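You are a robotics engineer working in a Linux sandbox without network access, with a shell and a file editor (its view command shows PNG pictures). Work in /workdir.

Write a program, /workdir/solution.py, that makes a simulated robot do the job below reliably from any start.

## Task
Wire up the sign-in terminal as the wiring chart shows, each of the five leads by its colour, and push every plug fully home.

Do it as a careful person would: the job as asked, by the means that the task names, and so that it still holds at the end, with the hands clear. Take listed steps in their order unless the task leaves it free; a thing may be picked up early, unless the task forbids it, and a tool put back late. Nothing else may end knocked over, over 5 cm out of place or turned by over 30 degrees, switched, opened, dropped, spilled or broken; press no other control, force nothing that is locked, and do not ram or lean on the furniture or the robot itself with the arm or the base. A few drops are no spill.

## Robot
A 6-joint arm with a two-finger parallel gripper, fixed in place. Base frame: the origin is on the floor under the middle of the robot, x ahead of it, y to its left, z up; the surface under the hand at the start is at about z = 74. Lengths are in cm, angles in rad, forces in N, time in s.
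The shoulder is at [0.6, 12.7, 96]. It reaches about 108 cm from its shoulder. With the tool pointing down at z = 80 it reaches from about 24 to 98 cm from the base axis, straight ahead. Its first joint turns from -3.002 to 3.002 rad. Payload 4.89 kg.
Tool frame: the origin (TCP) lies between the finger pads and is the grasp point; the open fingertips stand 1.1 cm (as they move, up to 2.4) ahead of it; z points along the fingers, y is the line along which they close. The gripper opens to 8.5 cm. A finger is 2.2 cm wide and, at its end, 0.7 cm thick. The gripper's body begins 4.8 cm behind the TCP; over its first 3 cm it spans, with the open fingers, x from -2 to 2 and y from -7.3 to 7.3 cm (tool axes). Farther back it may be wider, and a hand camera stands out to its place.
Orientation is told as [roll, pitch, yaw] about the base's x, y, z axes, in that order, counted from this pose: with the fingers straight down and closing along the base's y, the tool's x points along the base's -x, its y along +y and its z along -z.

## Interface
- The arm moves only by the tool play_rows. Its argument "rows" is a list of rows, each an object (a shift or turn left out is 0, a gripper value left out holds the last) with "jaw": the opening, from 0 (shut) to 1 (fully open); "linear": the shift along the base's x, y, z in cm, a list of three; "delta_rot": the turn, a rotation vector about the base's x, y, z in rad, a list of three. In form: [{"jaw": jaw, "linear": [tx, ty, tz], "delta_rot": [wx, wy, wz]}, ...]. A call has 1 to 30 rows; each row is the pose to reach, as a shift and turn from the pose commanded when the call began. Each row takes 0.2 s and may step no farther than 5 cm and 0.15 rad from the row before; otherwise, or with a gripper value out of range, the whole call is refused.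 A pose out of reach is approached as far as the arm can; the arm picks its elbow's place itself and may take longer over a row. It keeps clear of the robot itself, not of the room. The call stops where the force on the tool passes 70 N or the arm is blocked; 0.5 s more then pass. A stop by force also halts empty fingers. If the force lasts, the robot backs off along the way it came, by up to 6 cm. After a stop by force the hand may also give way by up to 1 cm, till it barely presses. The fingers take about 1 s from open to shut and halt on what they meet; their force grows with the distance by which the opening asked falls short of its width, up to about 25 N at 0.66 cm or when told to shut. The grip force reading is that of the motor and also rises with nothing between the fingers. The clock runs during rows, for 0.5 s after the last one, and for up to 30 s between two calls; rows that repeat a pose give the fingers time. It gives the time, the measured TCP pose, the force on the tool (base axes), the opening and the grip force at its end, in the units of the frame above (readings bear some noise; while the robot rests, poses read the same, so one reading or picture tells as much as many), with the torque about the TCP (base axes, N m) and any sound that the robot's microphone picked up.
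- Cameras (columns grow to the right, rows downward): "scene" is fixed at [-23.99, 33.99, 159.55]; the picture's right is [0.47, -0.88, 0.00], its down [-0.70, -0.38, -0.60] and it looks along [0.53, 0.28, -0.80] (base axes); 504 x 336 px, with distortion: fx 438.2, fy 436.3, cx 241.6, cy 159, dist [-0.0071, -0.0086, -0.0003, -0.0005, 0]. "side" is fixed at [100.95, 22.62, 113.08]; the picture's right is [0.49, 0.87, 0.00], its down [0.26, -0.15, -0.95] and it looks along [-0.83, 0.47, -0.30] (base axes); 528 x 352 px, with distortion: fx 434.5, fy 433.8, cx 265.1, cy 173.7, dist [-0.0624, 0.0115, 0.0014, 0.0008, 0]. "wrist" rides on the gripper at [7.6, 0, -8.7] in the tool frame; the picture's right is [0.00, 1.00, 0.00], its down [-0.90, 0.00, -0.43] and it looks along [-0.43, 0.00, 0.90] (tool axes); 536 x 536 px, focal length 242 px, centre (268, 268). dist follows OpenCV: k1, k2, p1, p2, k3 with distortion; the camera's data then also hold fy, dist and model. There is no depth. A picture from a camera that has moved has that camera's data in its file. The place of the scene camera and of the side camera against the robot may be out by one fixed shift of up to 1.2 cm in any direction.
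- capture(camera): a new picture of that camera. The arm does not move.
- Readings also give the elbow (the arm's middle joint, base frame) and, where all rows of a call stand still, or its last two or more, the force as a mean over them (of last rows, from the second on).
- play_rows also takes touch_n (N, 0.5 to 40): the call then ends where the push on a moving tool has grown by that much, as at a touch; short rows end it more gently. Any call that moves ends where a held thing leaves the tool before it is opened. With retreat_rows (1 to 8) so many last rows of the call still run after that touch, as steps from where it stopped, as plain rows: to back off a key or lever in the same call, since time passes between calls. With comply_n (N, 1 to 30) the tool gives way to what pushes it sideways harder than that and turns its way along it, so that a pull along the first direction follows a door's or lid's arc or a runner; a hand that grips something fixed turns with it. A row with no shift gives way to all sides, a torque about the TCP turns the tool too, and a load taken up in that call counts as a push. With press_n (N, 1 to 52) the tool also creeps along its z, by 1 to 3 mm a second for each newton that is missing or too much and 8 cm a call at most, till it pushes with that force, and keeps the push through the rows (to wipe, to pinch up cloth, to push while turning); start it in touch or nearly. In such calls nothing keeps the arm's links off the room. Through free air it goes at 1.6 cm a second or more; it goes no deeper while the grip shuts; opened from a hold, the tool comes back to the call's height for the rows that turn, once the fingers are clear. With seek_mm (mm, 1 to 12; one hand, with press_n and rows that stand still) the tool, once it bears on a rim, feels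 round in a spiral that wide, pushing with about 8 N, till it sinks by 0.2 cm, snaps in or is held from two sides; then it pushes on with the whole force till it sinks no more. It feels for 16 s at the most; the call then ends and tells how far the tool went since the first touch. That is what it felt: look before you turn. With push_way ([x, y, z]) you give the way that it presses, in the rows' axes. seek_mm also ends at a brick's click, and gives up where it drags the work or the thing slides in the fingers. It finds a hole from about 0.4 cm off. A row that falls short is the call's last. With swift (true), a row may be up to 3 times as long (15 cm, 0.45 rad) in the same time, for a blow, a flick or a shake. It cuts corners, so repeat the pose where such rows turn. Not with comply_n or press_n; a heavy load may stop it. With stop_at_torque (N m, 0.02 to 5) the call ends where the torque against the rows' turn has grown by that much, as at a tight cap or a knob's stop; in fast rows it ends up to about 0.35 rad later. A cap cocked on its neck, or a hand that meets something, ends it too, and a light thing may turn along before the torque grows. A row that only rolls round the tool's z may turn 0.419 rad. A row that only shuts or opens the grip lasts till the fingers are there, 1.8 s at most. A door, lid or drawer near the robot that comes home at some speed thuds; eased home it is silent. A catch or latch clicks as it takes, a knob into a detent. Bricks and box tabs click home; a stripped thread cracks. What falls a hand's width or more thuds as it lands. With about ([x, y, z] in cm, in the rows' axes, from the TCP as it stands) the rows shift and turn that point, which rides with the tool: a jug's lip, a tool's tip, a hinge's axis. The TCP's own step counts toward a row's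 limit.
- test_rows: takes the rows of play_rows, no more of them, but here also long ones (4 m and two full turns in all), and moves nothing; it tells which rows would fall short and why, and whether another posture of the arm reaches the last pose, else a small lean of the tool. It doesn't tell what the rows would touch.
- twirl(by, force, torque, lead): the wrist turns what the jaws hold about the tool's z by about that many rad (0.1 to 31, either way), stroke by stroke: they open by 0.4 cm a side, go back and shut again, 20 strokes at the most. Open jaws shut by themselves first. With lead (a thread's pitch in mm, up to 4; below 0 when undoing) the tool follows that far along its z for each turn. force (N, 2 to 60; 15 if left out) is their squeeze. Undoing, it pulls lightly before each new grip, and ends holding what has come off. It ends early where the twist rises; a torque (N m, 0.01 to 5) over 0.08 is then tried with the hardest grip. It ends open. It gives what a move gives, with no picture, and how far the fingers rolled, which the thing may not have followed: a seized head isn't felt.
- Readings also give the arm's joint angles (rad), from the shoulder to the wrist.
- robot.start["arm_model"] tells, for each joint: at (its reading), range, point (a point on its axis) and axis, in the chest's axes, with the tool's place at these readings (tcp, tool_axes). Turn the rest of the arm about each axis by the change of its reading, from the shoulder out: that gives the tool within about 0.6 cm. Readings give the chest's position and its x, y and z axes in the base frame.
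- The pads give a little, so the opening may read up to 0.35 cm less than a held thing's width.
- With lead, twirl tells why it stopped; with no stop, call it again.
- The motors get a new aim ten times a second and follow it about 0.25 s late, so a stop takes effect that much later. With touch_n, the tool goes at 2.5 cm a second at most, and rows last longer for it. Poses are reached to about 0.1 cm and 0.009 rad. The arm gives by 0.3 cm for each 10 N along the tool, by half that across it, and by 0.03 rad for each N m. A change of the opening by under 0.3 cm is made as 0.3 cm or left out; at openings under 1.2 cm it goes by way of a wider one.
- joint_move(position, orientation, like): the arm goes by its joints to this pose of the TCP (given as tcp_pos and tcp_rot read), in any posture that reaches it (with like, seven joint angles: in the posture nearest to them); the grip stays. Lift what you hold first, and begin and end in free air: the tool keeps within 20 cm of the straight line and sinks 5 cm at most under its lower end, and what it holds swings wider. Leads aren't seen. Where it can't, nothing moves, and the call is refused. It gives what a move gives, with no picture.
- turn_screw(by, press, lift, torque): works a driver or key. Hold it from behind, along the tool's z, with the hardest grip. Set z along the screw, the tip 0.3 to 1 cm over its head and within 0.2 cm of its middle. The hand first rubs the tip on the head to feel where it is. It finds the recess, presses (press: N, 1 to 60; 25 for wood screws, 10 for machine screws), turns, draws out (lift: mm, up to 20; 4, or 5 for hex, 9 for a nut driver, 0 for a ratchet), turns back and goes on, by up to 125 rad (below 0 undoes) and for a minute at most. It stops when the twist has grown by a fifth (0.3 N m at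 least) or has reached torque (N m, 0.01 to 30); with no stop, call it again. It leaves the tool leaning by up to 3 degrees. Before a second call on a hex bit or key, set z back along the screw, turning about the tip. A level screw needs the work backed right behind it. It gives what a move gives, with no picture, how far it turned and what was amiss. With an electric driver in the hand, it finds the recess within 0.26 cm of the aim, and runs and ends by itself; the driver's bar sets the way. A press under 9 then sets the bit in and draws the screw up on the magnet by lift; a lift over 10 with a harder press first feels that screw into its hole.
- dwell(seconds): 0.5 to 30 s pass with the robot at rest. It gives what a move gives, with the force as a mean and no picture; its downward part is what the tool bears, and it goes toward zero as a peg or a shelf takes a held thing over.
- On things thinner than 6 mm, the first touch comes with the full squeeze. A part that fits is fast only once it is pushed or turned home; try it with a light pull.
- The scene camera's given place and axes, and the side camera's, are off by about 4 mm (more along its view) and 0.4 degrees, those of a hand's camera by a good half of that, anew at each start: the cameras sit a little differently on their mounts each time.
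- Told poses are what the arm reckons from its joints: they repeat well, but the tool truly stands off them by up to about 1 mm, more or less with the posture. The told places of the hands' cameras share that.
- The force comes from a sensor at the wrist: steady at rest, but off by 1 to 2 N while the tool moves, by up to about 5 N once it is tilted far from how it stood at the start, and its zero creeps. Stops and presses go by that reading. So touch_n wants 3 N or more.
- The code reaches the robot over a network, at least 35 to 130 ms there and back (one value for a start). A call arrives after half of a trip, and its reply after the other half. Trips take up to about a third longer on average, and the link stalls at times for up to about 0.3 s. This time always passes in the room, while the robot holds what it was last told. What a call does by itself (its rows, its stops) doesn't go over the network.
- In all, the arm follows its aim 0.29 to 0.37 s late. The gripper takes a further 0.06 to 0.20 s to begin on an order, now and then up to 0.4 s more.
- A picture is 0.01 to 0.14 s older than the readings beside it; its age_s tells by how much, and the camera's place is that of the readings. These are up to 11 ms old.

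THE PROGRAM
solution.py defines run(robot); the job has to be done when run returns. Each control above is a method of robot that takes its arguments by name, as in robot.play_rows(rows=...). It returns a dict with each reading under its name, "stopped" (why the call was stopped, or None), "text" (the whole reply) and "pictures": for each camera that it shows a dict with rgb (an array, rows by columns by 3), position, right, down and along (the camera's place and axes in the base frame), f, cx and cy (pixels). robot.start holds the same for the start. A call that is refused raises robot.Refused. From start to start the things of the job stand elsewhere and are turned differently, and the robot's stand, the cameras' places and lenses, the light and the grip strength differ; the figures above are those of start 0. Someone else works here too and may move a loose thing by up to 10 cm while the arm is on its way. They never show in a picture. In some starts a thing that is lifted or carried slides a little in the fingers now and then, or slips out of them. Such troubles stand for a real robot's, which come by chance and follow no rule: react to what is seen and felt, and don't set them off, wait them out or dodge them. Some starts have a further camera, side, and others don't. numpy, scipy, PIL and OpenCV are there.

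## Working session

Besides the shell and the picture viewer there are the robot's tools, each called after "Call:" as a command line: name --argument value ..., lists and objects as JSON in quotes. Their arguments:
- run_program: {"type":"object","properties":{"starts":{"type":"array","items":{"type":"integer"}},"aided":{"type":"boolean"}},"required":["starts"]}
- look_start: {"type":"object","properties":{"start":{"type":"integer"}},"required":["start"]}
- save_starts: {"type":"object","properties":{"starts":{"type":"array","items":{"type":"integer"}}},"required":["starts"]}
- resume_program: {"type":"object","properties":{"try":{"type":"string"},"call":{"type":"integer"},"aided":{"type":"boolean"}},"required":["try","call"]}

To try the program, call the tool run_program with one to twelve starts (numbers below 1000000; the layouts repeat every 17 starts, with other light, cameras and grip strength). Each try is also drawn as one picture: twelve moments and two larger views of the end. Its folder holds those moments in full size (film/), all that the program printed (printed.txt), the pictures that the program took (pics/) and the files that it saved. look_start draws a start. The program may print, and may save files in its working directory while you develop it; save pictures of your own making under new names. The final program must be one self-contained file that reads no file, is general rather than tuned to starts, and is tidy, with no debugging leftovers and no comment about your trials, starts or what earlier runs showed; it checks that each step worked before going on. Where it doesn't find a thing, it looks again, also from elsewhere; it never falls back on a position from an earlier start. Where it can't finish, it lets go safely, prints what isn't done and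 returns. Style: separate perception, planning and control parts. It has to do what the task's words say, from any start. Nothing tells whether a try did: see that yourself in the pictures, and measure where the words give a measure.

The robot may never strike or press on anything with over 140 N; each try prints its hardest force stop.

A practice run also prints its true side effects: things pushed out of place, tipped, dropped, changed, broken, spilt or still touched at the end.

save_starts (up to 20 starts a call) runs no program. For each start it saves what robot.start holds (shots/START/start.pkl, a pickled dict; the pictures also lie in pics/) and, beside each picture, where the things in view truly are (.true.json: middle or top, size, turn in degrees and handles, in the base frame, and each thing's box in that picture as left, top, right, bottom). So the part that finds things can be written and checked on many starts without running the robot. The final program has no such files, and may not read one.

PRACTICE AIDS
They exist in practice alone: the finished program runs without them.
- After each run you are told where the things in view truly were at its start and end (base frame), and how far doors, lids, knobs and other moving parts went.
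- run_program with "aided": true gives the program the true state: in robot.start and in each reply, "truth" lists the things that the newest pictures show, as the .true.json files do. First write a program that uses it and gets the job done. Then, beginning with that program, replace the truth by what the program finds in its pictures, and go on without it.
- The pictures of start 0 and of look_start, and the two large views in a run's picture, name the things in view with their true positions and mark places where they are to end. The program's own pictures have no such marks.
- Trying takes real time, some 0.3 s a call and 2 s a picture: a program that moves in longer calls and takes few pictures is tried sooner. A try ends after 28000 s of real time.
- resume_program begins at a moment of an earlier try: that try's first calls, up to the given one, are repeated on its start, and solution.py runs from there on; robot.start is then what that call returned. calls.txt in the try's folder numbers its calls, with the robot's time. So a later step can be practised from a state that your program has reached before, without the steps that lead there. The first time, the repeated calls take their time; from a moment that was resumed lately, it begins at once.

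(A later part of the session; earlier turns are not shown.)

```bash
cd /workdir && cat src/p3_leads.py; cat dev/tail.py; cat build.sh; cat dev/lib.py
```

```text
# ======================================================================================================================
# Perception: leads and plugs
# ======================================================================================================================

BLACK, UNKNOWN = len(COLOURS), len(COLOURS) + 1
WORK_WIDTH, WORK_DEPTH = 116.0, 44.0
LYING_SPREAD = np.array([1.0, 1.0, 0.3, 0.15, 0.15, 0.5])
HELD_SPREAD = np.array([0.3, 0.03, 0.3, 0.02, 0.12, 0.02])
SEATED_SPREAD = np.array([0.5, 0.1, 0.1, 0.05, 0.05, 0.05])


def class_of(colour):
    return 1 + COLOURS.index(colour)


class LeadView:
    """A view in which the leads are told from the table. `classes` is 0 for the table, else class_of(colour) or UNKNOWN."""

    def __init__(self, view, station):
        self.view, row = view, station.row
        self.boxes, plugs_home = (view.silhouette([row.place(cuboid(*block.T)) for block in blocks], margin=2)
                                  for blocks in (station.boxes, station.plugs_home))
        inward = row.coordinates(view.at_height(view.pixels, row.table))[..., 1]
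        known = (view.unhidden > 0) & ~self.boxes & (inward > -WORK_DEPTH) & (inward < BOX_DEPTH)
        rgb = view.rgb / np.maximum(np.median(view.rgb[known] if known.any() else view.rgb[0], axis=0), 1)
        rgb = cv2.GaussianBlur(rgb.astype(np.float32), (0, 0), 0.6)
        size = int(3.2 * view.focal / (view.centre[2] - row.table)) | 1
        self.paleness = 1.5 * rgb.min(2) - 0.5 * rgb.max(2)
        table = cv2.morphologyEx(np.where(known, cv2.blur(self.paleness, (3, 3)), np.float32(1.2)), cv2.MORPH_CLOSE,
                                 np.ones((size, size), np.uint8)).clip(0.2)
        contrast = known * (1 - self.paleness / table)
        self.classes = colour_classes(rgb / table[..., None], 0.16)
        self.classes[(colour_classes(rgb / table[..., None], 0.28) == 0) & (rgb.max(2) < 0.68 * table)] = BLACK
        self.classes[contrast < np.maximum(0.22, 0.48 * cv2.dilate(contrast, np.ones((5, 5), np.uint8)))] = 0
        self.classes[~known | plugs_home] = UNKNOWN

    def classes_at(self, points):
        return UNKNOWN - self.view.sample(UNKNOWN - self.classes, points, cv2.INTER_NEAREST)


def share_of_views(lead_views, sheet, classes):
    """For each cell of a sheet, which share of the views that see it show one of these classes there."""
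    seen = np.array([lead_view.classes_at(sheet.points) for lead_view in lead_views])
    return (np.isin(seen, classes).sum(0) / np.maximum((seen != UNKNOWN).sum(0), 1)).astype(np.float32)


def mean_over(region):
    return region / region.sum()


def best_places(sheet, layers, template, headings, least_score, spacing):
    """Slide and turn a template over the layers of a level sheet; the fits as (score, place, heading), the best first.

    template(x, y) gives a kernel for each layer, from the distances along the heading and away from that line."""
    steps = np.arange(-round(3.5 / sheet.cell), round(3.5 / sheet.cell) + 1)
    offsets = sheet.point(*np.meshgrid(steps, steps)) - sheet.corner
    scores = []
    for heading in headings:
        kernels = template(offsets @ level(heading), np.abs(offsets @ level(heading + np.pi / 2)))
        scores.append(sum(cv2.filter2D(layer, -1, kernel.astype(np.float32), borderType=cv2.BORDER_CONSTANT)
                          for layer, kernel in zip(layers, kernels)))
    best, turn = np.max(scores, axis=0), np.argmax(scores, axis=0)
    places = []
    while best.max() > least_score:
        row, column = np.unravel_index(best.argmax(), best.shape)
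        places.append((best[row, column], sheet.point(column, row), headings[turn[row, column]]))
        cv2.circle(best, (int(column), int(row)), round(spacing / sheet.cell), 0, -1)
    return places


def spot_plugs(lead_views, sheet, colour, kind):
    """Rough poses of the plugs of a colour that lie on the table, the clearest first."""
    def template(x, y):
        past_end, past_side = np.abs(x) - BODY_LENGTH / 2, y - kind.width / 2
        around = (past_end < 1) & (past_side < 0.8) & (y > 0.5) & ((past_end > 0.2) | (past_side > 0.3))
        in_line = (past_end > 0) & (past_end < 2) & (y < 0.25)
        return [mean_over((past_end < 0) & (past_side < 0)) - 0.7 * mean_over(around) - 0.6 * np.sign(x) * mean_over(in_line)]

    own = share_of_views(lead_views, sheet, class_of(colour))
    return [Plug(colour, kind, place, attitude(heading, 0, 0), score) for score, place, heading in
            best_places(sheet, [own], template, np.radians(np.arange(-180, 180, 10)), 0.83, 3.2)]


def spot_cable(lead_views, sheet, colour):
    """Places where this lead's cable lies on the table with room for the fingers, as (score, place, heading)."""
    def template(x, y):
        return [mean_over((np.abs(x) < 1.4) & (y < 0.16)), -4 * mean_over((np.abs(x) < 1.5) & (y > 0.6) & (y < 1.8))]

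    layers = [share_of_views(lead_views, sheet, class_of(colour)) ** 2, share_of_views(lead_views, sheet, range(1, UNKNOWN))]
    return best_places(sheet, layers, template, np.radians(np.arange(0, 180, 10)), 0.4, 1.5)


def find_edges(lead_view, plug, reach):
    """Look for the edge of a plug's body within `reach` of its outline in a view.

    Gives a function that tells for a pose of the plug how far its outline is off the edges found, in cm."""
    view = lead_view.view
    corners = cuboid((-1, 1), (-1, 1), (-1, 1)) * (plug.half_size - BODY_ROUNDING)
    pixels = view.project(plug.place(corners))
    hull = cv2.convexHull(pixels.astype(np.float32), returnPoints=False)[:, 0]
    points, normals = [], []
    for start, end in zip(hull, np.roll(hull, -1)):
        count = int(np.linalg.norm(corners[end] - corners[start]) / 0.1)
        normal = unit((pixels[end] - pixels[start])[::-1] * [1, -1])
        points += list(np.linspace(corners[start], corners[end], count + 2)[1:-1])
        normals += [normal * np.sign(normal @ (pixels[start] - pixels.mean(0)))] * count
    points, normals = np.array(points), np.array(normals)
    pixel_size = (plug.centre - view.centre) @ view.axes[:, 2] / view.focal
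    outline = view.project(plug.place(points)) + normals * BODY_ROUNDING / pixel_size
    steps = np.arange(-reach / pixel_size - 0.75, reach / pixel_size + 0.76, 0.25)
    profiles = map_coordinates(lead_view.paleness, (outline[:, None] + normals[:, None] * steps[:, None]).T[::-1], order=1).T
    rises = profiles[:, 6:] - profiles[:, :-6]
    edges = outline + normals * steps[3:-3][(rises * (1 - 0.4 * (steps[3:-3] / steps[-1]) ** 2)).argmax(1), None]
    hidden = lead_view.boxes | view.silhouette(view.gripper + plug.ends, margin=1)
    visible = map_coordinates(hidden.astype(np.uint8), outline.T[::-1], order=0, cval=1) == 0
    points, normals, edges, clear = points[visible], normals[visible], edges[visible], rises.max(1)[visible] > 0.04

    def errors(pose):
        return np.where(clear, ((view.project(pose.place(points)) - edges) * normals).sum(1) * pixel_size + BODY_ROUNDING, 1)

    return errors


def fit_plug(lead_views, guess, spread, reaches=(0.5, 0.3, 0.2, 0.15)):
    """Fit a plug to the edges in the views. `spread` tells how far it may be off the guess along and about its axes."""
    def moved(change):
        return replace(guess, centre=guess.place(change[:3]), axes=guess.axes @ Rotation.from_rotvec(change[3:]).as_matrix())

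    def errors(change):
        return np.concatenate([measure(moved(change)) for measure in measures])

    def residuals(change):
        relative = errors(change) / (reach / 3)
        return np.concatenate([0.6 * np.sign(relative) * np.sqrt(np.log1p(relative ** 2)), change / spread])

    change = np.zeros(6)
    for reach in reaches:
        measures = [find_edges(lead_view, moved(change), reach) for lead_view in lead_views]
        change = least_squares(residuals, change, x_scale=spread, max_nfev=15).x
    close = np.abs(errors(change)) < 0.09
    return replace(moved(change), support=close.sum() / max(len(close), 12))


def surroundings(lead_views, plug):
    """Whether another lead lies across a plug, and whether a cable lies where the fingers would come down."""
    above = max(lead_views, key=lambda lead_view: unit(lead_view.view.centre - plug.centre)[2]
                - (lead_view.classes_at(plug.centre[None, None])[0, 0] == UNKNOWN))
    x, y = np.meshgrid(np.arange(-3, 4, 0.05), np.arange(-2.5, 2.5, 0.05))
    top, foot = (above.classes_at(plug.place(np.dstack([x, y, np.full_like(x, height)]))) for height in (0.6, -0.4))
    body = above.view.silhouette([plug.body, *plug.ends], margin=3).astype(np.uint8)
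    around = above.view.sample(body, plug.place(np.dstack([x, y, np.full_like(x, -0.4)])), cv2.INTER_NEAREST) == 0
    length, half = BODY_LENGTH / 2, plug.kind.width / 2
    on_plug = (x > -length) & np.where(x < length, np.abs(y) < half - 0.15, (np.abs(y) < 0.2) & (x < length + plug.kind.tip))
    covered = any(((top == number) & on_plug).sum() > 40 and ((foot == number) & around).sum() > 120
                  for number in range(1, UNKNOWN) if number != class_of(plug.colour))
    under_fingers = around & (x > -1.7) & (x < 1.0) & (np.abs(y) < half + 1.3)
    return covered, ((foot > 0) & (foot < UNKNOWN) & under_fingers).sum() > 40


class Overview:
    """What lies on the table: the loose plugs of each colour and the room between the leads."""

    def __init__(self, lead_views, station):
        row = station.row
        self.lead_views = lead_views
        self.sheet = Sheet.around(row.point(0, 2 - WORK_DEPTH / 2, BODY_HEIGHT / 2), row.right, -row.inward,
                                  WORK_WIDTH, WORK_DEPTH + 4, 0.15)
        self.plugs = []
        for colour in COLOURS:
            ports = station.open_ports(colour)
            for plug in spot_plugs(lead_views, self.sheet, colour, ports[0].kind)[:len(ports)] if ports else []:
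                self.plugs.append(fit_plug(lead_views, plug, LYING_SPREAD / 2))

    def lead_points(self, colour):
        return self.sheet.points[share_of_views(self.lead_views, self.sheet, class_of(colour)) > 0.6]

    def room(self, colour, points):
        """How far the points are from the leads of other colours."""
        others = [class_of(other) for other in COLOURS if other != colour]
        free = share_of_views(self.lead_views, self.sheet, others) < 0.4
        distance = cv2.distanceTransform(free.astype(np.uint8), cv2.DIST_L2, 3) * self.sheet.cell
        return map_coordinates(distance, np.moveaxis(self.sheet.index(points), -1, 0)[::-1], order=1)

# ---- dev tail
import pickle as _pickle, time as _time
np.set_printoptions(precision=2, suppress=True, linewidth=200)
def log(*a):
    with open('log.txt', 'a') as f: print(*a, file=f)
_N = [0]
_TRUTH = [None]
def _look(self):
    r = self.robot.capture(camera='wrist')
    v = View(r['pictures']['wrist'], self.mount, self.pose, self.opening)
    _TRUTH[0] = r.get('truth'); v.number = _N[0]
    shot = dict(v.shot); shot['png'] = cv2.imencode('.png', shot.pop('rgb'))[1]
    p = self.pose
    _pickle.dump(dict(shot=shot, mount=self.mount, tool=(p.position, p.heading, p.lean, p.roll), opening=self.opening, truth=r.get('truth')), open('v%03d.pkl' % _N[0], 'wb'))
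    _N[0] += 1
    return v
Hand.look = _look
_move = Hand.move
def _logged_move(self, target, *a, **k):
    ok = _move(self, target, *a, **k)
    if not ok and not ('touch_n' in k and k['touch_n'] < 5):
        log('   move short', target.position, round(target.heading, 2), 'at', self.pose.position, self.reading['stopped'], [l for l in self.reading['text'].split('\n') if 'reach' in l], self.reading['wrist_force'])
    return ok
Hand.move = _logged_move
_KIND = dict(blue=KINDS[0], red=KINDS[0], yellow=KINDS[1], green=KINDS[2], black=KINDS[3])
_JOB = [None]
def _true(p):
    best = None
    for t in _TRUTH[0] or []:
        if t['name'] == p.colour + ' plug':
            h = np.radians(t['yaw'] + 90); c = np.array(t['centre']) + level(h) * (BOOT_LENGTH - _KIND[p.colour].tip) / 2
            if best is None or np.linalg.norm(c - p.centre) < best[0]: best = (np.linalg.norm(c - p.centre), c, h, t)
    if best is None: return ''
    return 'err %s h%.0f tilt %s size %s' % ((p.centre - best[1]) @ p.axes, np.degrees(nearest_turn(p.heading - best[2], 0)), best[3].get('tilt'), best[3]['size'])
def _desc(p):
    if p is None: return 'None'
    return '%s %s h%.0f r%.0f roll%.0f s%.2f' % (p.colour, _JOB[0].row.coordinates(p.centre).round(1), np.degrees(p.heading), np.degrees(p.rise), np.degrees(np.arcsin(p.axes[2, 1])), p.support)
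def _held(h):
    return 'None' if h is None else 'x%.2f z%.2f lean%.1f s%.2f' % (h.centre[0], h.centre[2], np.degrees(np.arctan2(h.axes[2, 0], -h.axes[0, 0])), h.support)
def _wrap(owner, name, after=None, before=None):
    f = getattr(owner, name) if owner else globals()[name]
    def g(*a, **k):
        if before: before(*a, **k)
        r = f(*a, **k)
        if after: after(r, *a, **k)
        return r
    if owner: setattr(owner, name, g)
    else: globals()[name] = g
def _t(): return 't%.0f v%d' % (_JOB[0].hand.reading['time_s'], _N[0])
_wrap(Job, '__init__', lambda r, s, robot: _JOB.__setitem__(0, s))
_wrap(None, 'calibrate_mount', lambda r, v: log('mount', None if r is None else list(r.round(4))))
_wrap(None, 'read_wiring', lambda r, *a: log('wiring', r and ' '.join(c for _, c, _ in sorted(r, key=lambda l: TERMINAL_LABELS.index(l[0]))), r and all(TERMINAL_LABELS.index(a) == DEVICE_NAMES.index(b) for a, _, b in r)))
def _st(r, *a):
    log('station', r and (r.row.origin, round(np.degrees(r.row.heading), 2), [(round(float(r.row.coordinates(p.position)[0]), 2), KINDS.index(p.kind), round(float(p.box_height), 1)) for p in r.ports]))
    if r: _pickle.dump((r.row.origin, r.row.heading, [(p.name, p.position, KINDS.index(p.kind), p.box_height, p.colour) for p in r.ports]), open('station.pkl', 'wb'))
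_wrap(None, 'find_station', _st)
_wrap(Planner, 'next_task', lambda r, s, o, sb: log('TASK', _t(), r.port.name, 'DRAW' if r.draw_first else 'connect', _desc(r.plug), 'seen', len(o.plugs), 'of', sum(not p.filled for p in s.station.ports), 'setbacks', sum(sb.values())))
_IN = [None]
def _fit(r, lvs, guess, spread, **k):
    if len(lvs) == 3: log('  close', _desc(r), _true(r), 'cov/beside', [int(x) for x in surroundings(lvs, r)])
    elif k: log('  last', ((r.centre - guess.centre) @ guess.axes), 's%.2f' % r.support)
    elif spread is SEATED_SPREAD: log('  inspect', r.colour, (r.centre - guess.centre) @ guess.axes, 's%.2f' % r.support, _true(r))
    elif spread is HELD_SPREAD: log('  inhand', _true(r))
_wrap(None, 'fit_plug', _fit)
_wrap(Job, 'grasp', lambda r, s, g: log('  grasp', r, 'lean%.2f roll%.2f open%.1f' % (g.pose.lean, g.pose.roll, g.opening), 'off', s.hand.pose.position - g.pose.position, 'w', s.hand.opening, s.hand.reading['finger_force'], 'F', s.hand.reading['wrist_force']))
_wrap(Job, 'take', lambda r, *a: log('  take', _held(r)))
_wrap(Job, 'measure_held', lambda r, s, h: log('  held', _t(), _held(r), 'w', s.hand.opening, 'F', s.hand.reading['wrist_force']))
_wrap(Job, 'insert', lambda r, s, home, *a: log('  insert', r), lambda s, home, *a: _IN.__setitem__(0, home))
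def _rel(h): return _JOB[0].row.coordinates(h.pose.position) - _JOB[0].row.coordinates(_IN[0].position)
_wrap(Hand, 'press', lambda r, h, d, f: log('  press', r, _rel(h), 'F', h.reading['wrist_force'], [l for l in h.reading['text'].split('\n') if l.startswith(('heard', 'the tool', 'stopped', 'seek'))]), lambda h, d, f: log('  touch', _rel(h)))
_wrap(Planner, 'draw', lambda r, s, spots, end, c, o: log('  drawplan', len(spots), 'end', s.row.coordinates(end).round(1), r and (s.row.coordinates(r[0].pose.position).round(1), round(r[0].pose.heading, 2), s.row.coordinates(r[1].position).round(1), round(r[1].heading, 2))))
_wrap(Job, 'draw_out', lambda r, *a: log('  draw_out', r))
_wrap(Job, 'lay_down', lambda r, *a: log('  lay_down'))
_wrap(Job, 'withdraw', lambda r, s: log('END', _t(), [p.name for p in s.station.ports if not p.filled] if s.station else None))
#!/bin/sh
# ./build.sh dev [extra]  -> solution.py with logging tail ; ./build.sh -> clean
cd /workdir
cat src/p*.py > solution.py
if [ "$1" = dev ]; then cat dev/tail.py $2 >> solution.py; fi
python -m py_compile solution.py && wc -l solution.py
import glob, os
_src=''.join(open(f).read() for f in sorted(glob.glob('/workdir/src/p*.py')))
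open('/workdir/dev/core.py','w').write(_src)
from core import *
import core, pickle, json, sys, time
np.set_printoptions(precision=2,suppress=True,linewidth=170)
def save(n,im): cv2.imwrite('/workdir/v/'+n+'.png',np.ascontiguousarray(im[:,:,::-1]) if im.ndim==3 else im)
def toolpose(shot):
    M=np.array([shot['right'],shot['down'],shot['along']]).T
    N=np.array([[0,1,0],[-.9026,0,-.4305],[-.4305,0,.9026]]).T
    R=M@N.T; h,p,r=Rotation.from_matrix(R@TOOL_DOWN).as_euler('ZYX')
    return Pose(shot['position']-R@np.array([7.56,0,-8.7]),h,-p,r)
def pv(f,mount=np.zeros(6),opening=8.5):
    s=pickle.load(open(f,'rb'))['pictures']['wrist']; return View(s,mount,toolpose(s),opening)
def grid(ims,n):
    h=max(i.shape[0] for i in ims); w=max(i.shape[1] for i in ims)
    ims=[np.pad(i if i.ndim==3 else np.dstack([i]*3),((0,h-i.shape[0]),(0,w-i.shape[1]),(0,0))) for i in ims]
    ims+=[ims[0]*0]*(-len(ims)%n)
    return np.vstack([np.hstack(ims[i:i+n]) for i in range(0,len(ims),n)])
def rundir(n,s): return glob.glob(f'/workdir/runs/*_start{s}')and [d for d in sorted(glob.glob(f'/workdir/runs/*_start{s}')) if n is None or int(os.path.basename(d)[:3])==n][-1]
def lv(d,i,mount=None):
    r=pickle.load(open(f'{d}/v{i:03d}.pkl','rb')); s=r['shot']; s['rgb']=cv2.imdecode(s['png'],1)
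    v=View(s,r['mount'] if mount is None else mount,Pose(*r['tool']),r['opening']); v.truth=r['truth']; return v
FACE=[77,67,67,67,72,67,67,72,67,67,77,67,77,67,67,67,77]
CX=[26,31,36,36,41,36,36,41,31,46,36,36,31,36,46,41,36]
OFF={'BADGE PRINTER':-31.5,'CARD READER':-19.5,'PRINTER':-9.55,'READER':-4.75,'CHIME':0.05,'NET':4.85,'POWER':9.65,'DOOR CHIME':18.34,'NETWORK BOX':26.84,'POWER PACK':35.34}
WIRING=list(zip(TERMINAL_LABELS,('blue','red','green','yellow','black'),DEVICE_NAMES))
KIND=dict(blue=KINDS[0],red=KINDS[0],yellow=KINDS[1],green=KINDS[2],black=KINDS[3])
def true_station(s,filled=()):
    row=Row(np.array([CX[s%17],FACE[s%17],74.]),np.pi/2)
    return Station(row,[Port(n,row.point(OFF[n],0,3),KIND[c],7.5 if 'BADGE' in n else 6,c,n in filled) for l,c,d in WIRING for n in (l,d)])
def true_plugs(T):
    out=[]
    for t in T:
        if t['name'].endswith(' plug'):
            c=t['name'].split()[0]; h=np.radians(t['yaw']+90); k=KIND[c]
            out.append(Plug(c,k,np.array(t['centre'])+level(h)*(BOOT_LENGTH-k.tip)/2,attitude(h,0,0)))
    return out
PAL=np.array([[255,255,255],[255,0,0],[230,200,0],[0,200,0],[0,0,255],[0,0,0],[190,190,220]],np.uint8)
def drawplug(view,p,half=40,k=5,img=None):
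    c=view.project(p.centre).round().astype(int); im=np.pad(view.rgb if img is None else img,((200,200),(200,200),(0,0)))
    c=np.clip(c,-100,636); im=im[c[1]+200-half:c[1]+200+half,c[0]+200-half:c[0]+200+half]
    im=cv2.resize(im,None,fx=k,fy=k,interpolation=cv2.INTER_CUBIC)
    for part in [p.body,p.ends[0]]:
        q=(view.project(part)-c+half+.5)*k-.5
        cv2.polylines(im,[cv2.convexHull((q*16).astype(np.int32))],True,(255,0,255),1,cv2.LINE_AA,4)
    return im
```

```bash
cd /workdir && cat src/p4_plan.py
```

```text
# ======================================================================================================================
# Planning
# ======================================================================================================================

class Arm:
    """The arm's kinematics, to tell which poses it reaches."""
    JOINT_MARGIN = 0.15

    def __init__(self, start):
        model, chest = start['arm_model'], np.array(start['chest axes'])
        turning = np.any(model['axis'], axis=1)
        self.points = start['chest position'] + np.array(model['point'])[turning] @ chest
        self.axes = unit(np.array(model['axis'])[turning] @ chest)
        self.play = (np.array(model['range']).T - model['at']).T[turning]
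        self.start = Pose.of(start)

    def azimuth(self, position):
        return np.arctan2(*(position - self.points[0])[1::-1])

    def turned_to(self, position, heading, lean=0.0, roll=0.0):
        """A pose with that turn of the heading which lies in the range of the wrist."""
        return Pose(position, nearest_turn(heading, self.azimuth(position) - 0.2), lean, roll)

    def forward(self, changes):
        """The tool's position and axes and the Jacobian, with the joints turned by so much from the start."""
        rotation, shift, points, axes = np.eye(3), np.zeros(3), [], []
        for point, axis, turn in zip(self.points, self.axes, Rotation.from_rotvec(self.axes * changes[:, None]).as_matrix()):
            points.append(rotation @ point + shift)
            axes.append(rotation @ axis)
            rotation, shift = rotation @ turn, shift + rotation @ (point - turn @ point)
        position = rotation @ self.start.position + shift
        return position, rotation @ self.start.axes, np.hstack([np.cross(axes, position - points), axes]).T

    def reaches(self, pose):
        swing = self.azimuth(pose.position) - self.azimuth(self.start.position)
        changes = np.array([swing, 0, 0, 0, 0, swing - pose.heading + self.start.heading])
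        for _ in range(25):
            position, axes, jacobian = self.forward(changes)
            error = np.concatenate([pose.position - position, Rotation.from_matrix(pose.axes @ axes.T).as_rotvec()])
            if np.abs(error).max() < 0.003:
                return np.all((changes > self.play[:, 0] + self.JOINT_MARGIN) & (changes < self.play[:, 1] - self.JOINT_MARGIN))
            step = np.linalg.lstsq(jacobian, error, rcond=1e-5)[0]
            changes += step / max(1, np.abs(step).max() / 0.4)
        return False

    def within_reach(self, pose):
        """The pose, drawn in toward the base if the arm does not reach that far."""
        poses = (pose.shifted(-distance * level(self.azimuth(pose.position))) for distance in range(0, 24, 2))
        return next((pose for pose in poses if self.reaches(pose)), pose)


@lru_cache(None)
def gripper_cloud(opening):
    """Points all over the gripper and its camera, in the tool frame."""
    camera = CAMERA_IN_TOOL + cuboid((-2.5, 2.5), (-3, 3), (-3, 1.5))
    return np.concatenate([np.linspace(first, second, 7) for part in (*gripper_parts(opening), camera)
                           for first, second in itertools.combinations(part, 2)])


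@dataclass(frozen=True)
class Grip:
    """Where the fingers shut, and how far they are open when they come down."""
    pose: Pose
    opening: float


@dataclass(frozen=True)
class Task:
    """A port and the loose plug for it (None if it is not in sight), which may have to be drawn into the open first."""
    port: Port
    plug: Plug
    draw_first: bool


class Planner:
    """Chooses what to do next, and the poses for it."""
    LOW_GRIP, HIGH_GRIP = 0.12, 0.45
    PAD_SETBACK = 0.7

    def __init__(self, arm, station):
        self.arm, self.station, self.row = arm, station, station.row
        self.random = np.random.default_rng(0)

    def is_clear(self, pose, opening, plugs=()):
        """Whether the gripper can come straight down to this pose."""
        cloud = pose.to_base(gripper_cloud(round(opening, 1)))
        return (all(self.station.clearance(cloud + lift * UP) > 0.15 for lift in (0, 1, 2, 3))
                and all(plug.clearance(cloud) > 0.1 for plug in plugs)
                and self.arm.reaches(pose) and self.arm.reaches(pose.shifted(6 * UP)))

    def above_table(self, pose, opening, height):
        """The pose, raised until no fingertip is lower than this over the table while the fingers shut."""
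        lowest = min(pose.to_base(np.vstack(gripper_parts(width)))[:, 2].min() for width in (opening, 1.0))
        return pose.shifted(max(self.row.table + height - lowest, 0) * UP)

    def pose_for(self, held, front):
        """The pose that has the held plug level, pointing into the boxes, with the front of its body at a place."""
        lean = np.arctan2(held.axes[2, 0], -held.axes[0, 0])
        return self.arm.turned_to(front, self.row.heading, lean).placing(held.front, front)

    def home_pose(self, held, port):
        """The pose in which the held plug is fully home, or None if the gripper does not get there."""
        pose = self.pose_for(held, self.station.seated(port).front)
        cloud = pose.to_base(gripper_cloud(round(port.kind.width + 0.8, 1)))
        points = self.row.coordinates(cloud)
        is_free = all(np.maximum(low - points, points - high).max(1).min() > 0.05 for low, high in self.station.boxes)
        return pose if is_free and pose.lean < 0.75 and self.arm.reaches(pose) else None

    def grip_at(self, plug, lean, gap, height):
        opening = plug.kind.width + 2 * gap
        pad_end = plug.place([BODY_LENGTH / 2 - self.PAD_SETBACK - PAD_HALF_WIDTH * np.cos(lean), 0,
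                              self.LOW_GRIP - BODY_HEIGHT / 2 + PAD_HALF_WIDTH * np.sin(lean)])
        pose = self.arm.turned_to(pad_end, plug.heading, lean + plug.rise).placing(fingertip(plug.kind.width) * UP, pad_end)
        return Grip(self.above_table(pose, opening, height), opening)

    def plug_grip(self, plug, port, lead_views, others):
        """A grip with which the plug can be taken and put into the port, or None."""
        covered, cable_beside = surroundings(lead_views, plug)
        if covered or abs(plug.rise) > 0.4:
            return None
        for lean, gap in itertools.product((0.22, 0.3, 0.42) if cable_beside else (0.33, 0.22, 0.45, 0.55, 0.62), (0.6, 0.35)):
            grip = self.grip_at(plug, lean, gap, self.HIGH_GRIP if cable_beside else self.LOW_GRIP)
            if self.is_clear(grip.pose, grip.opening, others) and self.home_pose(squared(plug.in_tool(grip.pose)), port):
                return grip
        return None

    def next_task(self, overview, setbacks):
        """Finish a lead that is begun; else take the lead nearest the boxes, before other leads hang over it."""
        options = []
        for colour in COLOURS:
            ports = self.station.open_ports(colour)
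            plugs = sorted((plug for plug in overview.plugs if plug.colour == colour), key=lambda plug: plug.centre @ self.row.right)
            if not ports:
                continue
            depths = [-self.row.coordinates(plug.centre)[1] for plug in plugs]
            cost = 5 * setbacks[colour] + (0.5 * np.mean(depths or [20]) if len(ports) == 2 else -10)
            if len(plugs) < len(ports):
                options.append((cost + 10, Task(ports[0], None, True)))
                ports = ports[::-1] if plugs and plugs[0].axes[:, 0] @ self.row.right > 0 else ports
            for plug, port, depth in zip(plugs, ports, depths):
                others = [other for other in overview.plugs if other is not plug]
                if setbacks[colour] % 3 == 2 or not self.plug_grip(plug, port, overview.lead_views, others):
                    options.append((cost + (-2 if depth < 5.5 else 3), Task(port, plug, True)))
                else:
                    stretch = sum(np.linalg.norm(other.centre - port.position) for other in plugs if other is not plug)
                    options.append((cost - 0.02 * stretch, Task(port, plug, False)))
        return min(options, key=lambda option: option[0])[1]

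    def lead_end(self, overview, colour):
        """The best guess at where a plug is that is not in sight: the part of its lead farthest from the other end."""
        points = overview.lead_points(colour)
        known = ([plug.centre for plug in overview.plugs if plug.colour == colour]
                 + [port.position for port in self.station.ports if port.colour == colour and port.filled] + [self.row.origin])
        return points[np.linalg.norm(points - known[0], axis=1).argmax()] if len(points) else None

    def cable_grip(self, place, heading, end, others):
        """A grip on a cable that lies along this heading, facing the lead's end if it can; or None."""
        heading += np.pi * (level(heading) @ (end - place) < 0)
        for turn, tilt, lean in itertools.product((0, np.pi), (0, 0.15), (0, 0.15)):
            roll = tilt * np.sign(level(heading + turn + np.pi / 2) @ self.row.inward)
            pose = self.arm.turned_to(place, heading + turn, lean, roll).placing(fingertip(1.0) * UP, place - UP)
            pose = self.above_table(pose, 1.0, 0.0)
            if self.is_clear(pose, 1.6, others):
                return Grip(pose, 1.6)
        return None

    def draw(self, spots, end, colour, overview):
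        """How to draw a lead's end into the open by the cable: the grip and the pose to let go at; or None."""
        spots = [spot for spot in spots if np.linalg.norm(spot[1] - end) > 4]
        if not spots:
            return None
        shifts = np.array([distance * level(heading) for distance in (7, 11, 16, 22) for heading in np.arange(24) * np.pi / 12])
        places = np.array([place for _, place, _ in spots])[:, None]
        lengths = np.linalg.norm(places - end, axis=-1, keepdims=True)
        trailing, goals = end + 0 * shifts, places + shifts
        for share in np.linspace(0, 1, 16):
            rope = trailing - places - share * shifts
            trailing = trailing - unit(rope) * np.maximum(np.linalg.norm(rope, axis=-1, keepdims=True) - lengths, 0)
        depth, goal_depth = -self.row.coordinates(trailing)[..., 1], -self.row.coordinates(goals)[..., 1]
        costs = (np.maximum(10 - depth, 0) + 0.3 * np.maximum(depth - 24, 0) - np.minimum(overview.room(colour, trailing), 3.5)
                 + 5 * np.maximum(0.1 - unit(trailing - goals) @ self.row.inward, 0)
                 + np.maximum(6 - np.linalg.norm(trailing - end, axis=-1), 0)
                 + 0.15 * lengths[..., 0] + 0.04 * np.linalg.norm(shifts, axis=1) + self.random.uniform(0, 0.4, depth.shape))
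        allowed = (goal_depth > 8) & (goal_depth < 32) & (np.abs(self.row.coordinates(goals)[..., 0]) < 42)
        for port in self.station.ports:
            if port.colour == colour and port.filled:
                slack = np.maximum(CABLE_LENGTH - 1.15 * lengths[..., 0], np.linalg.norm(places - port.position, axis=-1))
                allowed &= np.linalg.norm(goals - port.position, axis=-1) < slack
        costs[~allowed] = np.inf
        for index in costs.min(1).argsort():
            grip = self.cable_grip(*spots[index][1:], end, overview.plugs)
            for choice in costs[index].argsort()[:10] if grip else []:
                before, after = end - places[index, 0], trailing[index, choice] - goals[index, choice]
                turn = np.clip(np.arctan2(np.cross(before, after)[2], before @ after), -1.2, 1.2)
                goal = replace(grip.pose.shifted(shifts[choice]), heading=grip.pose.heading + turn)
                if allowed[index, choice] and self.is_clear(goal, grip.opening):
                    return grip, goal
        return None

    def resting_pose(self, held, port, overview):
        """A pose that lays the held plug down in an open place in front of its port."""
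        right = self.row.coordinates(port.position)[0]
        places = self.row.place(cuboid(right - np.sign(right) * np.arange(0, 10), np.arange(-20, -9), (BODY_HEIGHT / 2 + 0.1,)))
        place = places[np.minimum(overview.room(port.colour, places), 3).argmax()]
        return self.above_table(self.pose_for(held, place + BODY_LENGTH / 2 * self.row.inward), 3.0, self.LOW_GRIP)


def squared(held):
    """A plug in the tool frame, as the pads centre it and square it up."""
    forward = unit(held.axes[:, 0] * [1, 0, 1])
    return replace(held, centre=held.centre * [1, 0, 1], axes=np.array([forward, (0, 1, 0), np.cross(forward, (0, 1, 0))]).T)
```

```bash
cd /workdir && head -150 runs/009_start0/log.txt | cut -c1-200
```

```text
mount [np.float64(-0.0794), np.float64(-0.3058), np.float64(0.2577), np.float64(0.0052), np.float64(0.001), np.float64(0.0064)]
wiring blue red green yellow black True
station (array([26.19, 77.03, 73.93]), np.float64(89.95), [(-4.93, 0, 6.0), (-19.63, 0, 6.0), (4.67, 1, 6.0), (26.68, 1, 6.0), (-0.12, 2, 6.0), (18.19, 2, 6.2), (-9.73, 0, 6.0), (-31.64, 0, 7.5), (9.4
TASK t64 v16 BADGE PRINTER DRAW blue [-35.   -2.7   0.5] h168 r0 roll-7 s1.00 seen 10 of 10 setbacks 0
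  drawplan 20 end [-35.   -2.7   0.5] (array([-27.5,  -4.9,   2.6]), np.float64(2.97), array([-27.5, -20.9,   2.6]), np.float64(1.86))
  drawplan 9 end [-35.   -2.7   0.5] (array([-28.9,  -4.6,   2.6]), np.float64(2.97), array([-28.9, -20.6,   2.6]), np.float64(1.79))
  grasp True lean0.00 roll-0.15 open1.6 off [ 0.03 -0.04 -0.01] w 0.24 24.8 F [1.1, -0.1, 0.4]
  draw_out False
TASK t98 v21 DOOR CHIME DRAW green [19.2 -4.6  0.6] h2 r-1 roll7 s0.99 seen 10 of 10 setbacks 1
  drawplan 21 end [19.2 -4.6  0.6] (array([14.5, -4.9,  2.6]), np.float64(0.0), array([ 20.2, -26.2,   2.6]), np.float64(1.2))
  drawplan 7 end [19.2 -4.6  0.6] (array([14.3, -5. ,  2.6]), np.float64(0.0), array([ 14.3, -27. ,   2.6]), np.float64(1.2))
  grasp True lean0.00 roll0.15 open1.6 off [ 0.01 -0.04  0.03] w 0.33 25.3 F [0.5, -0.6, 0.0]
  draw_out True
TASK t141 v26 POWER connect black [-22.6  -8.7   0.6] h176 r-1 roll-7 s1.00 seen 10 of 10 setbacks 1
  close black [-22.6  -8.7   0.6] h177 r0 roll-4 s1.00 err [ 0.06 -0.09 -0.09] h-0 tilt 90 size [1.4, 1.2, 4.8] cov/beside [0, 0]
  last [-0.   -0.03 -0.01] s0.99
  grasp True lean0.33 roll0.00 open2.6 off [0.   0.07 0.02] w 1.41 24.6 F [0.3, -0.6, 1.3]
  take x-0.37 z2.49 lean18.5 s1.00
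  inhand err [ 0.04  0.04 -0.02] h-0 tilt 90 size [1.4, 1.2, 4.8]
  held t165 v31 x-0.42 z2.45 lean19.0 s0.17 w 1.41 F [1.1, -0.2, -0.3]
  lay_down
TASK t179 v33 BADGE PRINTER DRAW blue [-35.1  -2.8   0.5] h169 r0 roll-9 s1.00 seen 10 of 10 setbacks 2
  drawplan 23 end [-35.1  -2.8   0.5] (array([-28.3,  -4.5,   2.8]), np.float64(2.97), array([-24.2, -20. ,   2.8]), np.float64(1.99))
  drawplan 7 end [-35.1  -2.8   0.5] (array([-28. ,  -4.6,   2.8]), np.float64(2.97), array([-28. , -20.6,   2.8]), np.float64(1.78))
  grasp True lean0.15 roll-0.15 open1.6 off [-0.06  0.04  0.  ] w 0.15 24.7 F [0.7, -0.2, 0.6]
  draw_out False
TASK t213 v38 NET connect yellow [-19.7 -17.    0.6] h-176 r2 roll6 s1.00 seen 10 of 10 setbacks 3
  close yellow [-19.8 -17.    0.6] h-175 r1 roll-7 s1.00 err [ 0.02 -0.06 -0.05] h1 tilt 90 size [1.4, 1.2, 5.1] cov/beside [0, 0]
  last [ 0.01 -0.04 -0.  ] s0.95
  grasp True lean0.34 roll0.00 open2.6 off [0.04 0.04 0.09] w 1.41 24.6 F [-0.6, -0.5, 1.0]
  take x-0.37 z2.56 lean19.0 s1.00
  inhand err [ 0.06 -0.04 -0.04] h-1 tilt 90 size [1.4, 1.2, 5.1]
  held t239 v43 x-0.42 z2.52 lean19.4 s0.17 w 1.41 F [0.7, 0.2, -0.4]
  lay_down
TASK t254 v45 CARD READER connect red [ -8.7 -24.4   0.6] h172 r0 roll2 s0.96 seen 10 of 10 setbacks 4
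  close red [ -8.7 -24.3   0.6] h172 r1 roll-6 s1.00 err [-0.03 -0.07 -0.1 ] h-0 tilt 90 size [1.7, 1.2, 4.7] cov/beside [0, 1]
  last [ 0.03  0.01 -0.  ] s1.00
  grasp True lean0.23 roll0.00 open2.9 off [ 0.06 -0.04  0.08] w 1.72 24.4 F [-0.2, -0.2, 0.8]
  take x-0.39 z2.78 lean12.3 s1.00
  inhand err [ 0.11  0.03 -0.01] h0 tilt 89 size [1.7, 1.2, 4.7]
  held t278 v50 x-0.49 z2.72 lean12.8 s0.50 w 1.67 F [1.2, -0.4, -0.2]
  touch [ 0.01 -0.59  0.01]
  press False [0.12 0.41 0.97] F [0.1, -0.4, -0.6] ['the tool went since the first touch: [0.15, 0.88, 0.93]', 'stopped in row 5: it sank and bears again, or is held from two sides; the commanded pose
  insert False
  inhand err [ 0.22  0.02 -0.01] h0 tilt 83 size [1.7, 1.2, 4.7]
  held t302 v51 x-0.33 z2.83 lean11.8 s0.75 w 1.67 F [0.9, -0.1, 0.1]
  touch [ 0.04 -0.62  0.04]
  press False [-0.12  1.2   1.81] F [1.6, -3.2, 1.7] ['the tool went since the first touch: [-0.14, 1.79, 1.75]', 'stopped in row 5: it sank and bears again, or is held from two sides; the commanded p
  insert False
  inhand err [0.58 0.   0.12] h0 tilt 58 size [1.7, 1.2, 4.7]
  held t319 v52 x0.00 z2.87 lean11.3 s1.00 w 1.67 F [0.7, -0.1, -0.5]
  touch [-0.04 -0.04 -0.03]
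  press False [-0.14  0.92  0.32] F [0.8, -0.4, -1.0] ['the tool went since the first touch: [-0.11, 0.83, 0.34]', 'stopped in row 5: it sank and bears again, or is held from two sides; the commanded 
  insert False
  lay_down
TASK t349 v54 DOOR CHIME connect green [ 20.7 -23.8   0.6] h2 r-1 roll6 s0.94 seen 10 of 10 setbacks 5
  close green [ 20.7 -23.8   0.5] h5 r-1 roll8 s0.93 err [ 0.09  0.02 -0.15] h0 tilt 90 size [1.4, 1.2, 5.2] cov/beside [0, 1]
  last [ 0.03  0.02 -0.  ] s0.88
  grasp True lean0.20 roll0.00 open2.6 off [0.02 0.05 0.06] w 1.41 24.8 F [1.2, 0.0, 0.2]
  take x-0.31 z2.74 lean12.5 s0.93
  inhand err [ 0.13 -0.04 -0.07] h1 tilt 91 size [1.4, 1.2, 5.2]
  held t376 v59 x-0.41 z2.72 lean14.6 s0.58 w 1.41 F [1.1, -0.7, -0.3]
  touch [-0.06 -0.95 -0.16]
  press True [-0.03  0.42  0.08] F [0.4, -1.9, -1.8] ['the tool went since the first touch: [0.01, 1.29, 0.23]', 'heard: snap', 'stopped in row 5: it sank and bears again, or is held from two sides; t
  insert True
TASK t395 v61 CHIME connect green [-18.6 -11.8   0.6] h167 r-1 roll-5 s0.99 seen 9 of 9 setbacks 5
  close green [-18.7 -11.8   0.6] h167 r-0 roll-5 s1.00 err [ 0.03 -0.08 -0.07] h0 tilt 90 size [1.4, 1.2, 5.2] cov/beside [0, 0]
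  last [ 0.  0. -0.] s1.00
  grasp True lean0.33 roll0.00 open2.6 off [ 0.03 -0.02  0.03] w 1.41 24.7 F [0.2, -0.4, 1.6]
  take x-0.39 z2.50 lean18.7 s1.00
  inhand err [ 0.07 -0.06  0.01] h-1 tilt 93 size [1.4, 1.2, 5.2]
  held t420 v66 x-0.41 z2.49 lean18.9 s0.17 w 1.41 F [0.9, -0.6, -0.3]
  lay_down
TASK t435 v68 CHIME connect green [ -0.3 -12.8   0.8] h68 r-6 roll-3 s0.97 seen 9 of 9 setbacks 6
  close green [ -0.2 -12.8   0.8] h69 r-10 roll-2 s0.96 err [ 0.08 -0.08 -0.07] h-1 tilt 82 size [1.4, 1.2, 5.2] cov/beside [0, 0]
  last [-0.02 -0.02 -0.01] s1.00
  grasp True lean0.16 roll0.00 open2.6 off [-0.02 -0.   -0.03] w 1.41 24.7 F [1.3, -0.1, 0.3]
  take x-0.37 z2.43 lean18.9 s0.96
  inhand err [ 0.12  0.03 -0.06] h1 tilt 93 size [1.4, 1.2, 5.2]
  held t457 v73 x-0.37 z2.44 lean18.9 s0.25 w 1.41 F [0.9, -0.2, -0.2]
  lay_down
TASK t472 v75 CHIME DRAW green [ -0.8 -19.7   0.8] h99 r-6 roll-2 s1.00 seen 9 of 9 setbacks 7
  drawplan 7 end [ -0.8 -19.7   0.8] (array([  4.1, -28.6,   2.5]), np.float64(0.52), array([ 10.9, -30.4,   2.5]), np.float64(0.9))
  drawplan 5 end [ -0.8 -19.7   0.8] (array([  4. , -28.6,   2.5]), np.float64(0.52), array([ 10.8, -30.4,   2.5]), np.float64(0.91))
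  grasp True lean0.00 roll0.00 open1.6 off [-0.03 -0.02  0.03] w 0.64 24.9 F [0.7, -0.1, 0.0]
  draw_out False
TASK t509 v80 CHIME connect green [ -1.2 -19.5   0.8] h100 r-6 roll-6 s0.99 seen 9 of 9 setbacks 8
  close green [ -1.3 -19.4   0.8] h100 r-9 roll1 s1.00 err [ 0.07 -0.09 -0.07] h0 tilt 82 size [1.4, 1.2, 5.2] cov/beside [1, 0]
  drawplan 9 end [ -1.3 -19.4   0.8] (array([  5.7, -27. ,   2.5]), np.float64(0.87), array([ 12.5, -28.9,   2.5]), np.float64(1.14))
  drawplan 6 end [ -1.3 -19.4   0.8] (array([  8.2, -24.3,   2.6]), np.float64(-2.09), array([ 30.2, -24.3,   2.6]), np.float64(-1.69))
  grasp True lean0.00 roll-0.15 open1.6 off [ 0.05 -0.01  0.3 ] w 0.0 20.2 F [0.4, 0.2, 0.6]
  draw_out False
  take None
TASK t557 v88 POWER PACK connect black [ 23.6 -10.3   0.6] h-39 r3 roll6 s1.00 seen 9 of 9 setbacks 9
  close black [ 23.5 -10.3   0.5] h-38 r3 roll5 s0.98 err [ 0.02  0.11 -0.13] h180 tilt 90 size [1.4, 1.2, 4.8] cov/beside [0, 1]
  last [ 0.02 -0.01 -0.  ] s1.00
  grasp True lean0.28 roll0.00 open2.6 off [-0.02 -0.01 -0.01] w 1.41 24.7 F [0.5, 0.0, -0.3]
  take x-0.31 z2.76 lean12.4 s0.98
  inhand err [ 0.15  0.01 -0.14] h180 tilt 86 size [1.4, 1.2, 4.8]
  held t588 v93 x-0.40 z2.78 lean17.9 s0.33 w 1.41 F [0.5, 0.0, -0.1]
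  lay_down
TASK t602 v95 CHIME connect green [ -1.5 -19.2   0.8] h106 r-6 roll-3 s0.97 seen 9 of 9 setbacks 10
  close green [ -1.5 -19.2   0.8] h105 r-10 roll1 s1.00 err [ 0.11 -0.05 -0.09] h0 tilt 82 size [1.4, 1.2, 5.2] cov/beside [1, 0]
  drawplan 4 end [ -1.5 -19.2   0.8] (array([  8.5, -24.8,   2.5]), np.float64(0.7), array([ 15.4, -24.8,   2.5]), np.float64(0.93))
  drawplan 6 end [ -1.5 -19.2   0.8] (array([  7.4, -25.8,   2.5]), np.float64(0.7), array([ 14.2, -27.6,   2.5]), np.float64(0.87))
  grasp True lean0.00 roll0.00 open1.6 off [ 0.03 -0.    0.01] w 0.64 24.4 F [1.3, 0.3, 1.1]
  draw_out False
  take None
TASK t644 v103 BADGE PRINTER DRAW blue [-32.7  -3.    0.5] h173 r-0 roll-8 s1.00 seen 9 of 9 setbacks 11
  drawplan 22 end [-32.7  -3.    0.5] (array([-25.9,  -4.5,   2.8]), np.float64(2.97), array([-33.9, -18.4,   2.8]), np.float64(1.77))
  drawplan 8 end [-32.7  -3.    0.5] (array([-26.1,  -4.5,   2.8]), np.float64(2.97), array([-30.2, -19.9,   2.8]), np.float64(1.77))
  grasp True lean0.15 roll-0.15 open1.6 off [0.02 0.09 0.01] w 0.2 24.5 F [0.9, -0.4, -0.4]
  draw_out False
TASK t677 v108 NETWORK BOX connect yellow [ 26.8 -12.1   0.6] h23 r-0 roll-5 s1.00 seen 9 of 9 setbacks 12
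  close yellow [ 26.8 -12.1   0.5] h24 r-1 roll10 s0.98 err [ 0.16  0.09 -0.16] h0 tilt 90 size [1.4, 1.2, 5.1] cov/beside [0, 1]
  last [-0.03  0.02 -0.  ] s0.88
  grasp True lean0.20 roll0.00 open2.6 off [0.   0.06 0.04] w 1.41 24.4 F [1.0, 0.1, -0.8]
  take x-0.30 z2.72 lean12.7 s0.98
  inhand err [ 0.17  0.02 -0.13] h-0 tilt 91 size [1.4, 1.2, 5.1]
  held t703 v113 x-0.32 z2.73 lean12.6 s0.33 w 1.41 F [1.1, 0.0, -0.6]
  lay_down
TASK t718 v115 CARD READER connect red [-22.3 -22.7   0.6] h128 r2 roll-2 s1.00 seen 9 of 9 setbacks 13
  close red [-22.3 -22.7   0.7] h129 r1 roll-1 s1.00 err [ 0.07 -0.1  -0.01] h-0 tilt 89 size [1.7, 1.2, 4.7] cov/beside [0, 0]
  last [ 0.   -0.   -0.01] s1.00
  grasp True lean0.34 roll0.00 open2.9 off [ 0.   -0.06 -0.03] w 1.67 24.7 F [0.9, 0.0, 0.7]
  take x-0.42 z2.44 lean18.9 s1.00
  inhand err [ 0.13  0.08 -0.07] h-0 tilt 89 size [1.7, 1.2, 4.7]
  held t741 v120 x-0.46 z2.42 lean19.2 s0.42 w 1.67 F [2.0, -0.7, -0.5]
  lay_down
TASK t756 v122 BADGE PRINTER DRAW blue [-32.7  -3.    0.5] h173 r0 roll-9 s1.00 seen 9 of 9 setbacks 14
  drawplan 20 end [-32.7  -3.    0.5] (array([-25.5,  -4.5,   2.8]), np.float64(2.97), array([-33.4, -18.4,   2.8]), np.float64(1.77))
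  drawplan 9 end [-32.7  -3.    0.5] (array([-25.4,  -4.6,   2.8]), np.float64(2.97), array([-25.4, -20.6,   2.8]), np.float64(1.77))
  grasp True lean0.15 roll-0.15 open1.6 off [-0.01 -0.03  0.03] w 0.11 24.5 F [1.5, -0.1, 0.2]
  draw_out False
TASK t789 v127 CHIME DRAW green [ -3.6 -15.5   0.8] h101 r-7 roll-6 s1.00 seen 9 of 9 setbacks 15
  drawplan 6 end [ -3.6 -15.5   0.8] (array([  6.2, -22.7,   2.5]), np.float64(0.7), array([ 13.2, -22.7,   2.5]), np.float64(0.96))
  drawplan 9 end [ -3.6 -15.5   0.8] (array([  0.7, -25.3,   2.5]), np.float64(3.32), array([  7.4, -27.1,   2.5]), np.float64(3.72))
  grasp True lean0.00 roll-0.00 open1.6 off [0.04 0.05 0.02] w 0.35 24.7 F [1.1, 0.1, -0.2]
  draw_out True
TASK t830 v132 CHIME connect green [ -0.3 -19.1   0.9] h97 r-11 roll5 s0.92 seen 8 of 9 setbacks 16
  close green [ -0.3 -19.1   0.9] h96 r-15 roll2 s0.96 err [ 0.05 -0.07 -0.05] h-1 tilt 76 size [1.4, 1.2, 5.2] cov/beside [0, 1]
  last [-0.01  0.01 -0.  ] s0.97
  grasp True lean-0.04 roll0.00 open2.6 off [0.01 0.   0.11] w 1.41 24.4 F [1.2, 1.2, 2.2]
  take x-0.41 z2.43 lean12.9 s0.96
  inhand err [ 0.15  0.02 -0.05] h0 tilt 88 size [1.4, 1.2, 5.2]
  held t852 v137 x-0.54 z2.39 lean16.9 s0.67 w 1.41 F [1.3, -0.2, -0.8]
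  touch [-0.01 -1.03 -0.08]
  press True [-0.09  0.36  0.03] F [2.0, -2.5, -2.8] ['the tool went since the first touch: [-0.04, 1.15, 0.17]', 'heard: snap', 'stopped in row 5: it sank and bears again, or is held from two sides; 
  insert True
TASK t872 v139 NET DRAW yellow [ -1.1 -10.4   0.6] h109 r-1 roll9 s0.81 seen 7 of 8 setbacks 10
```

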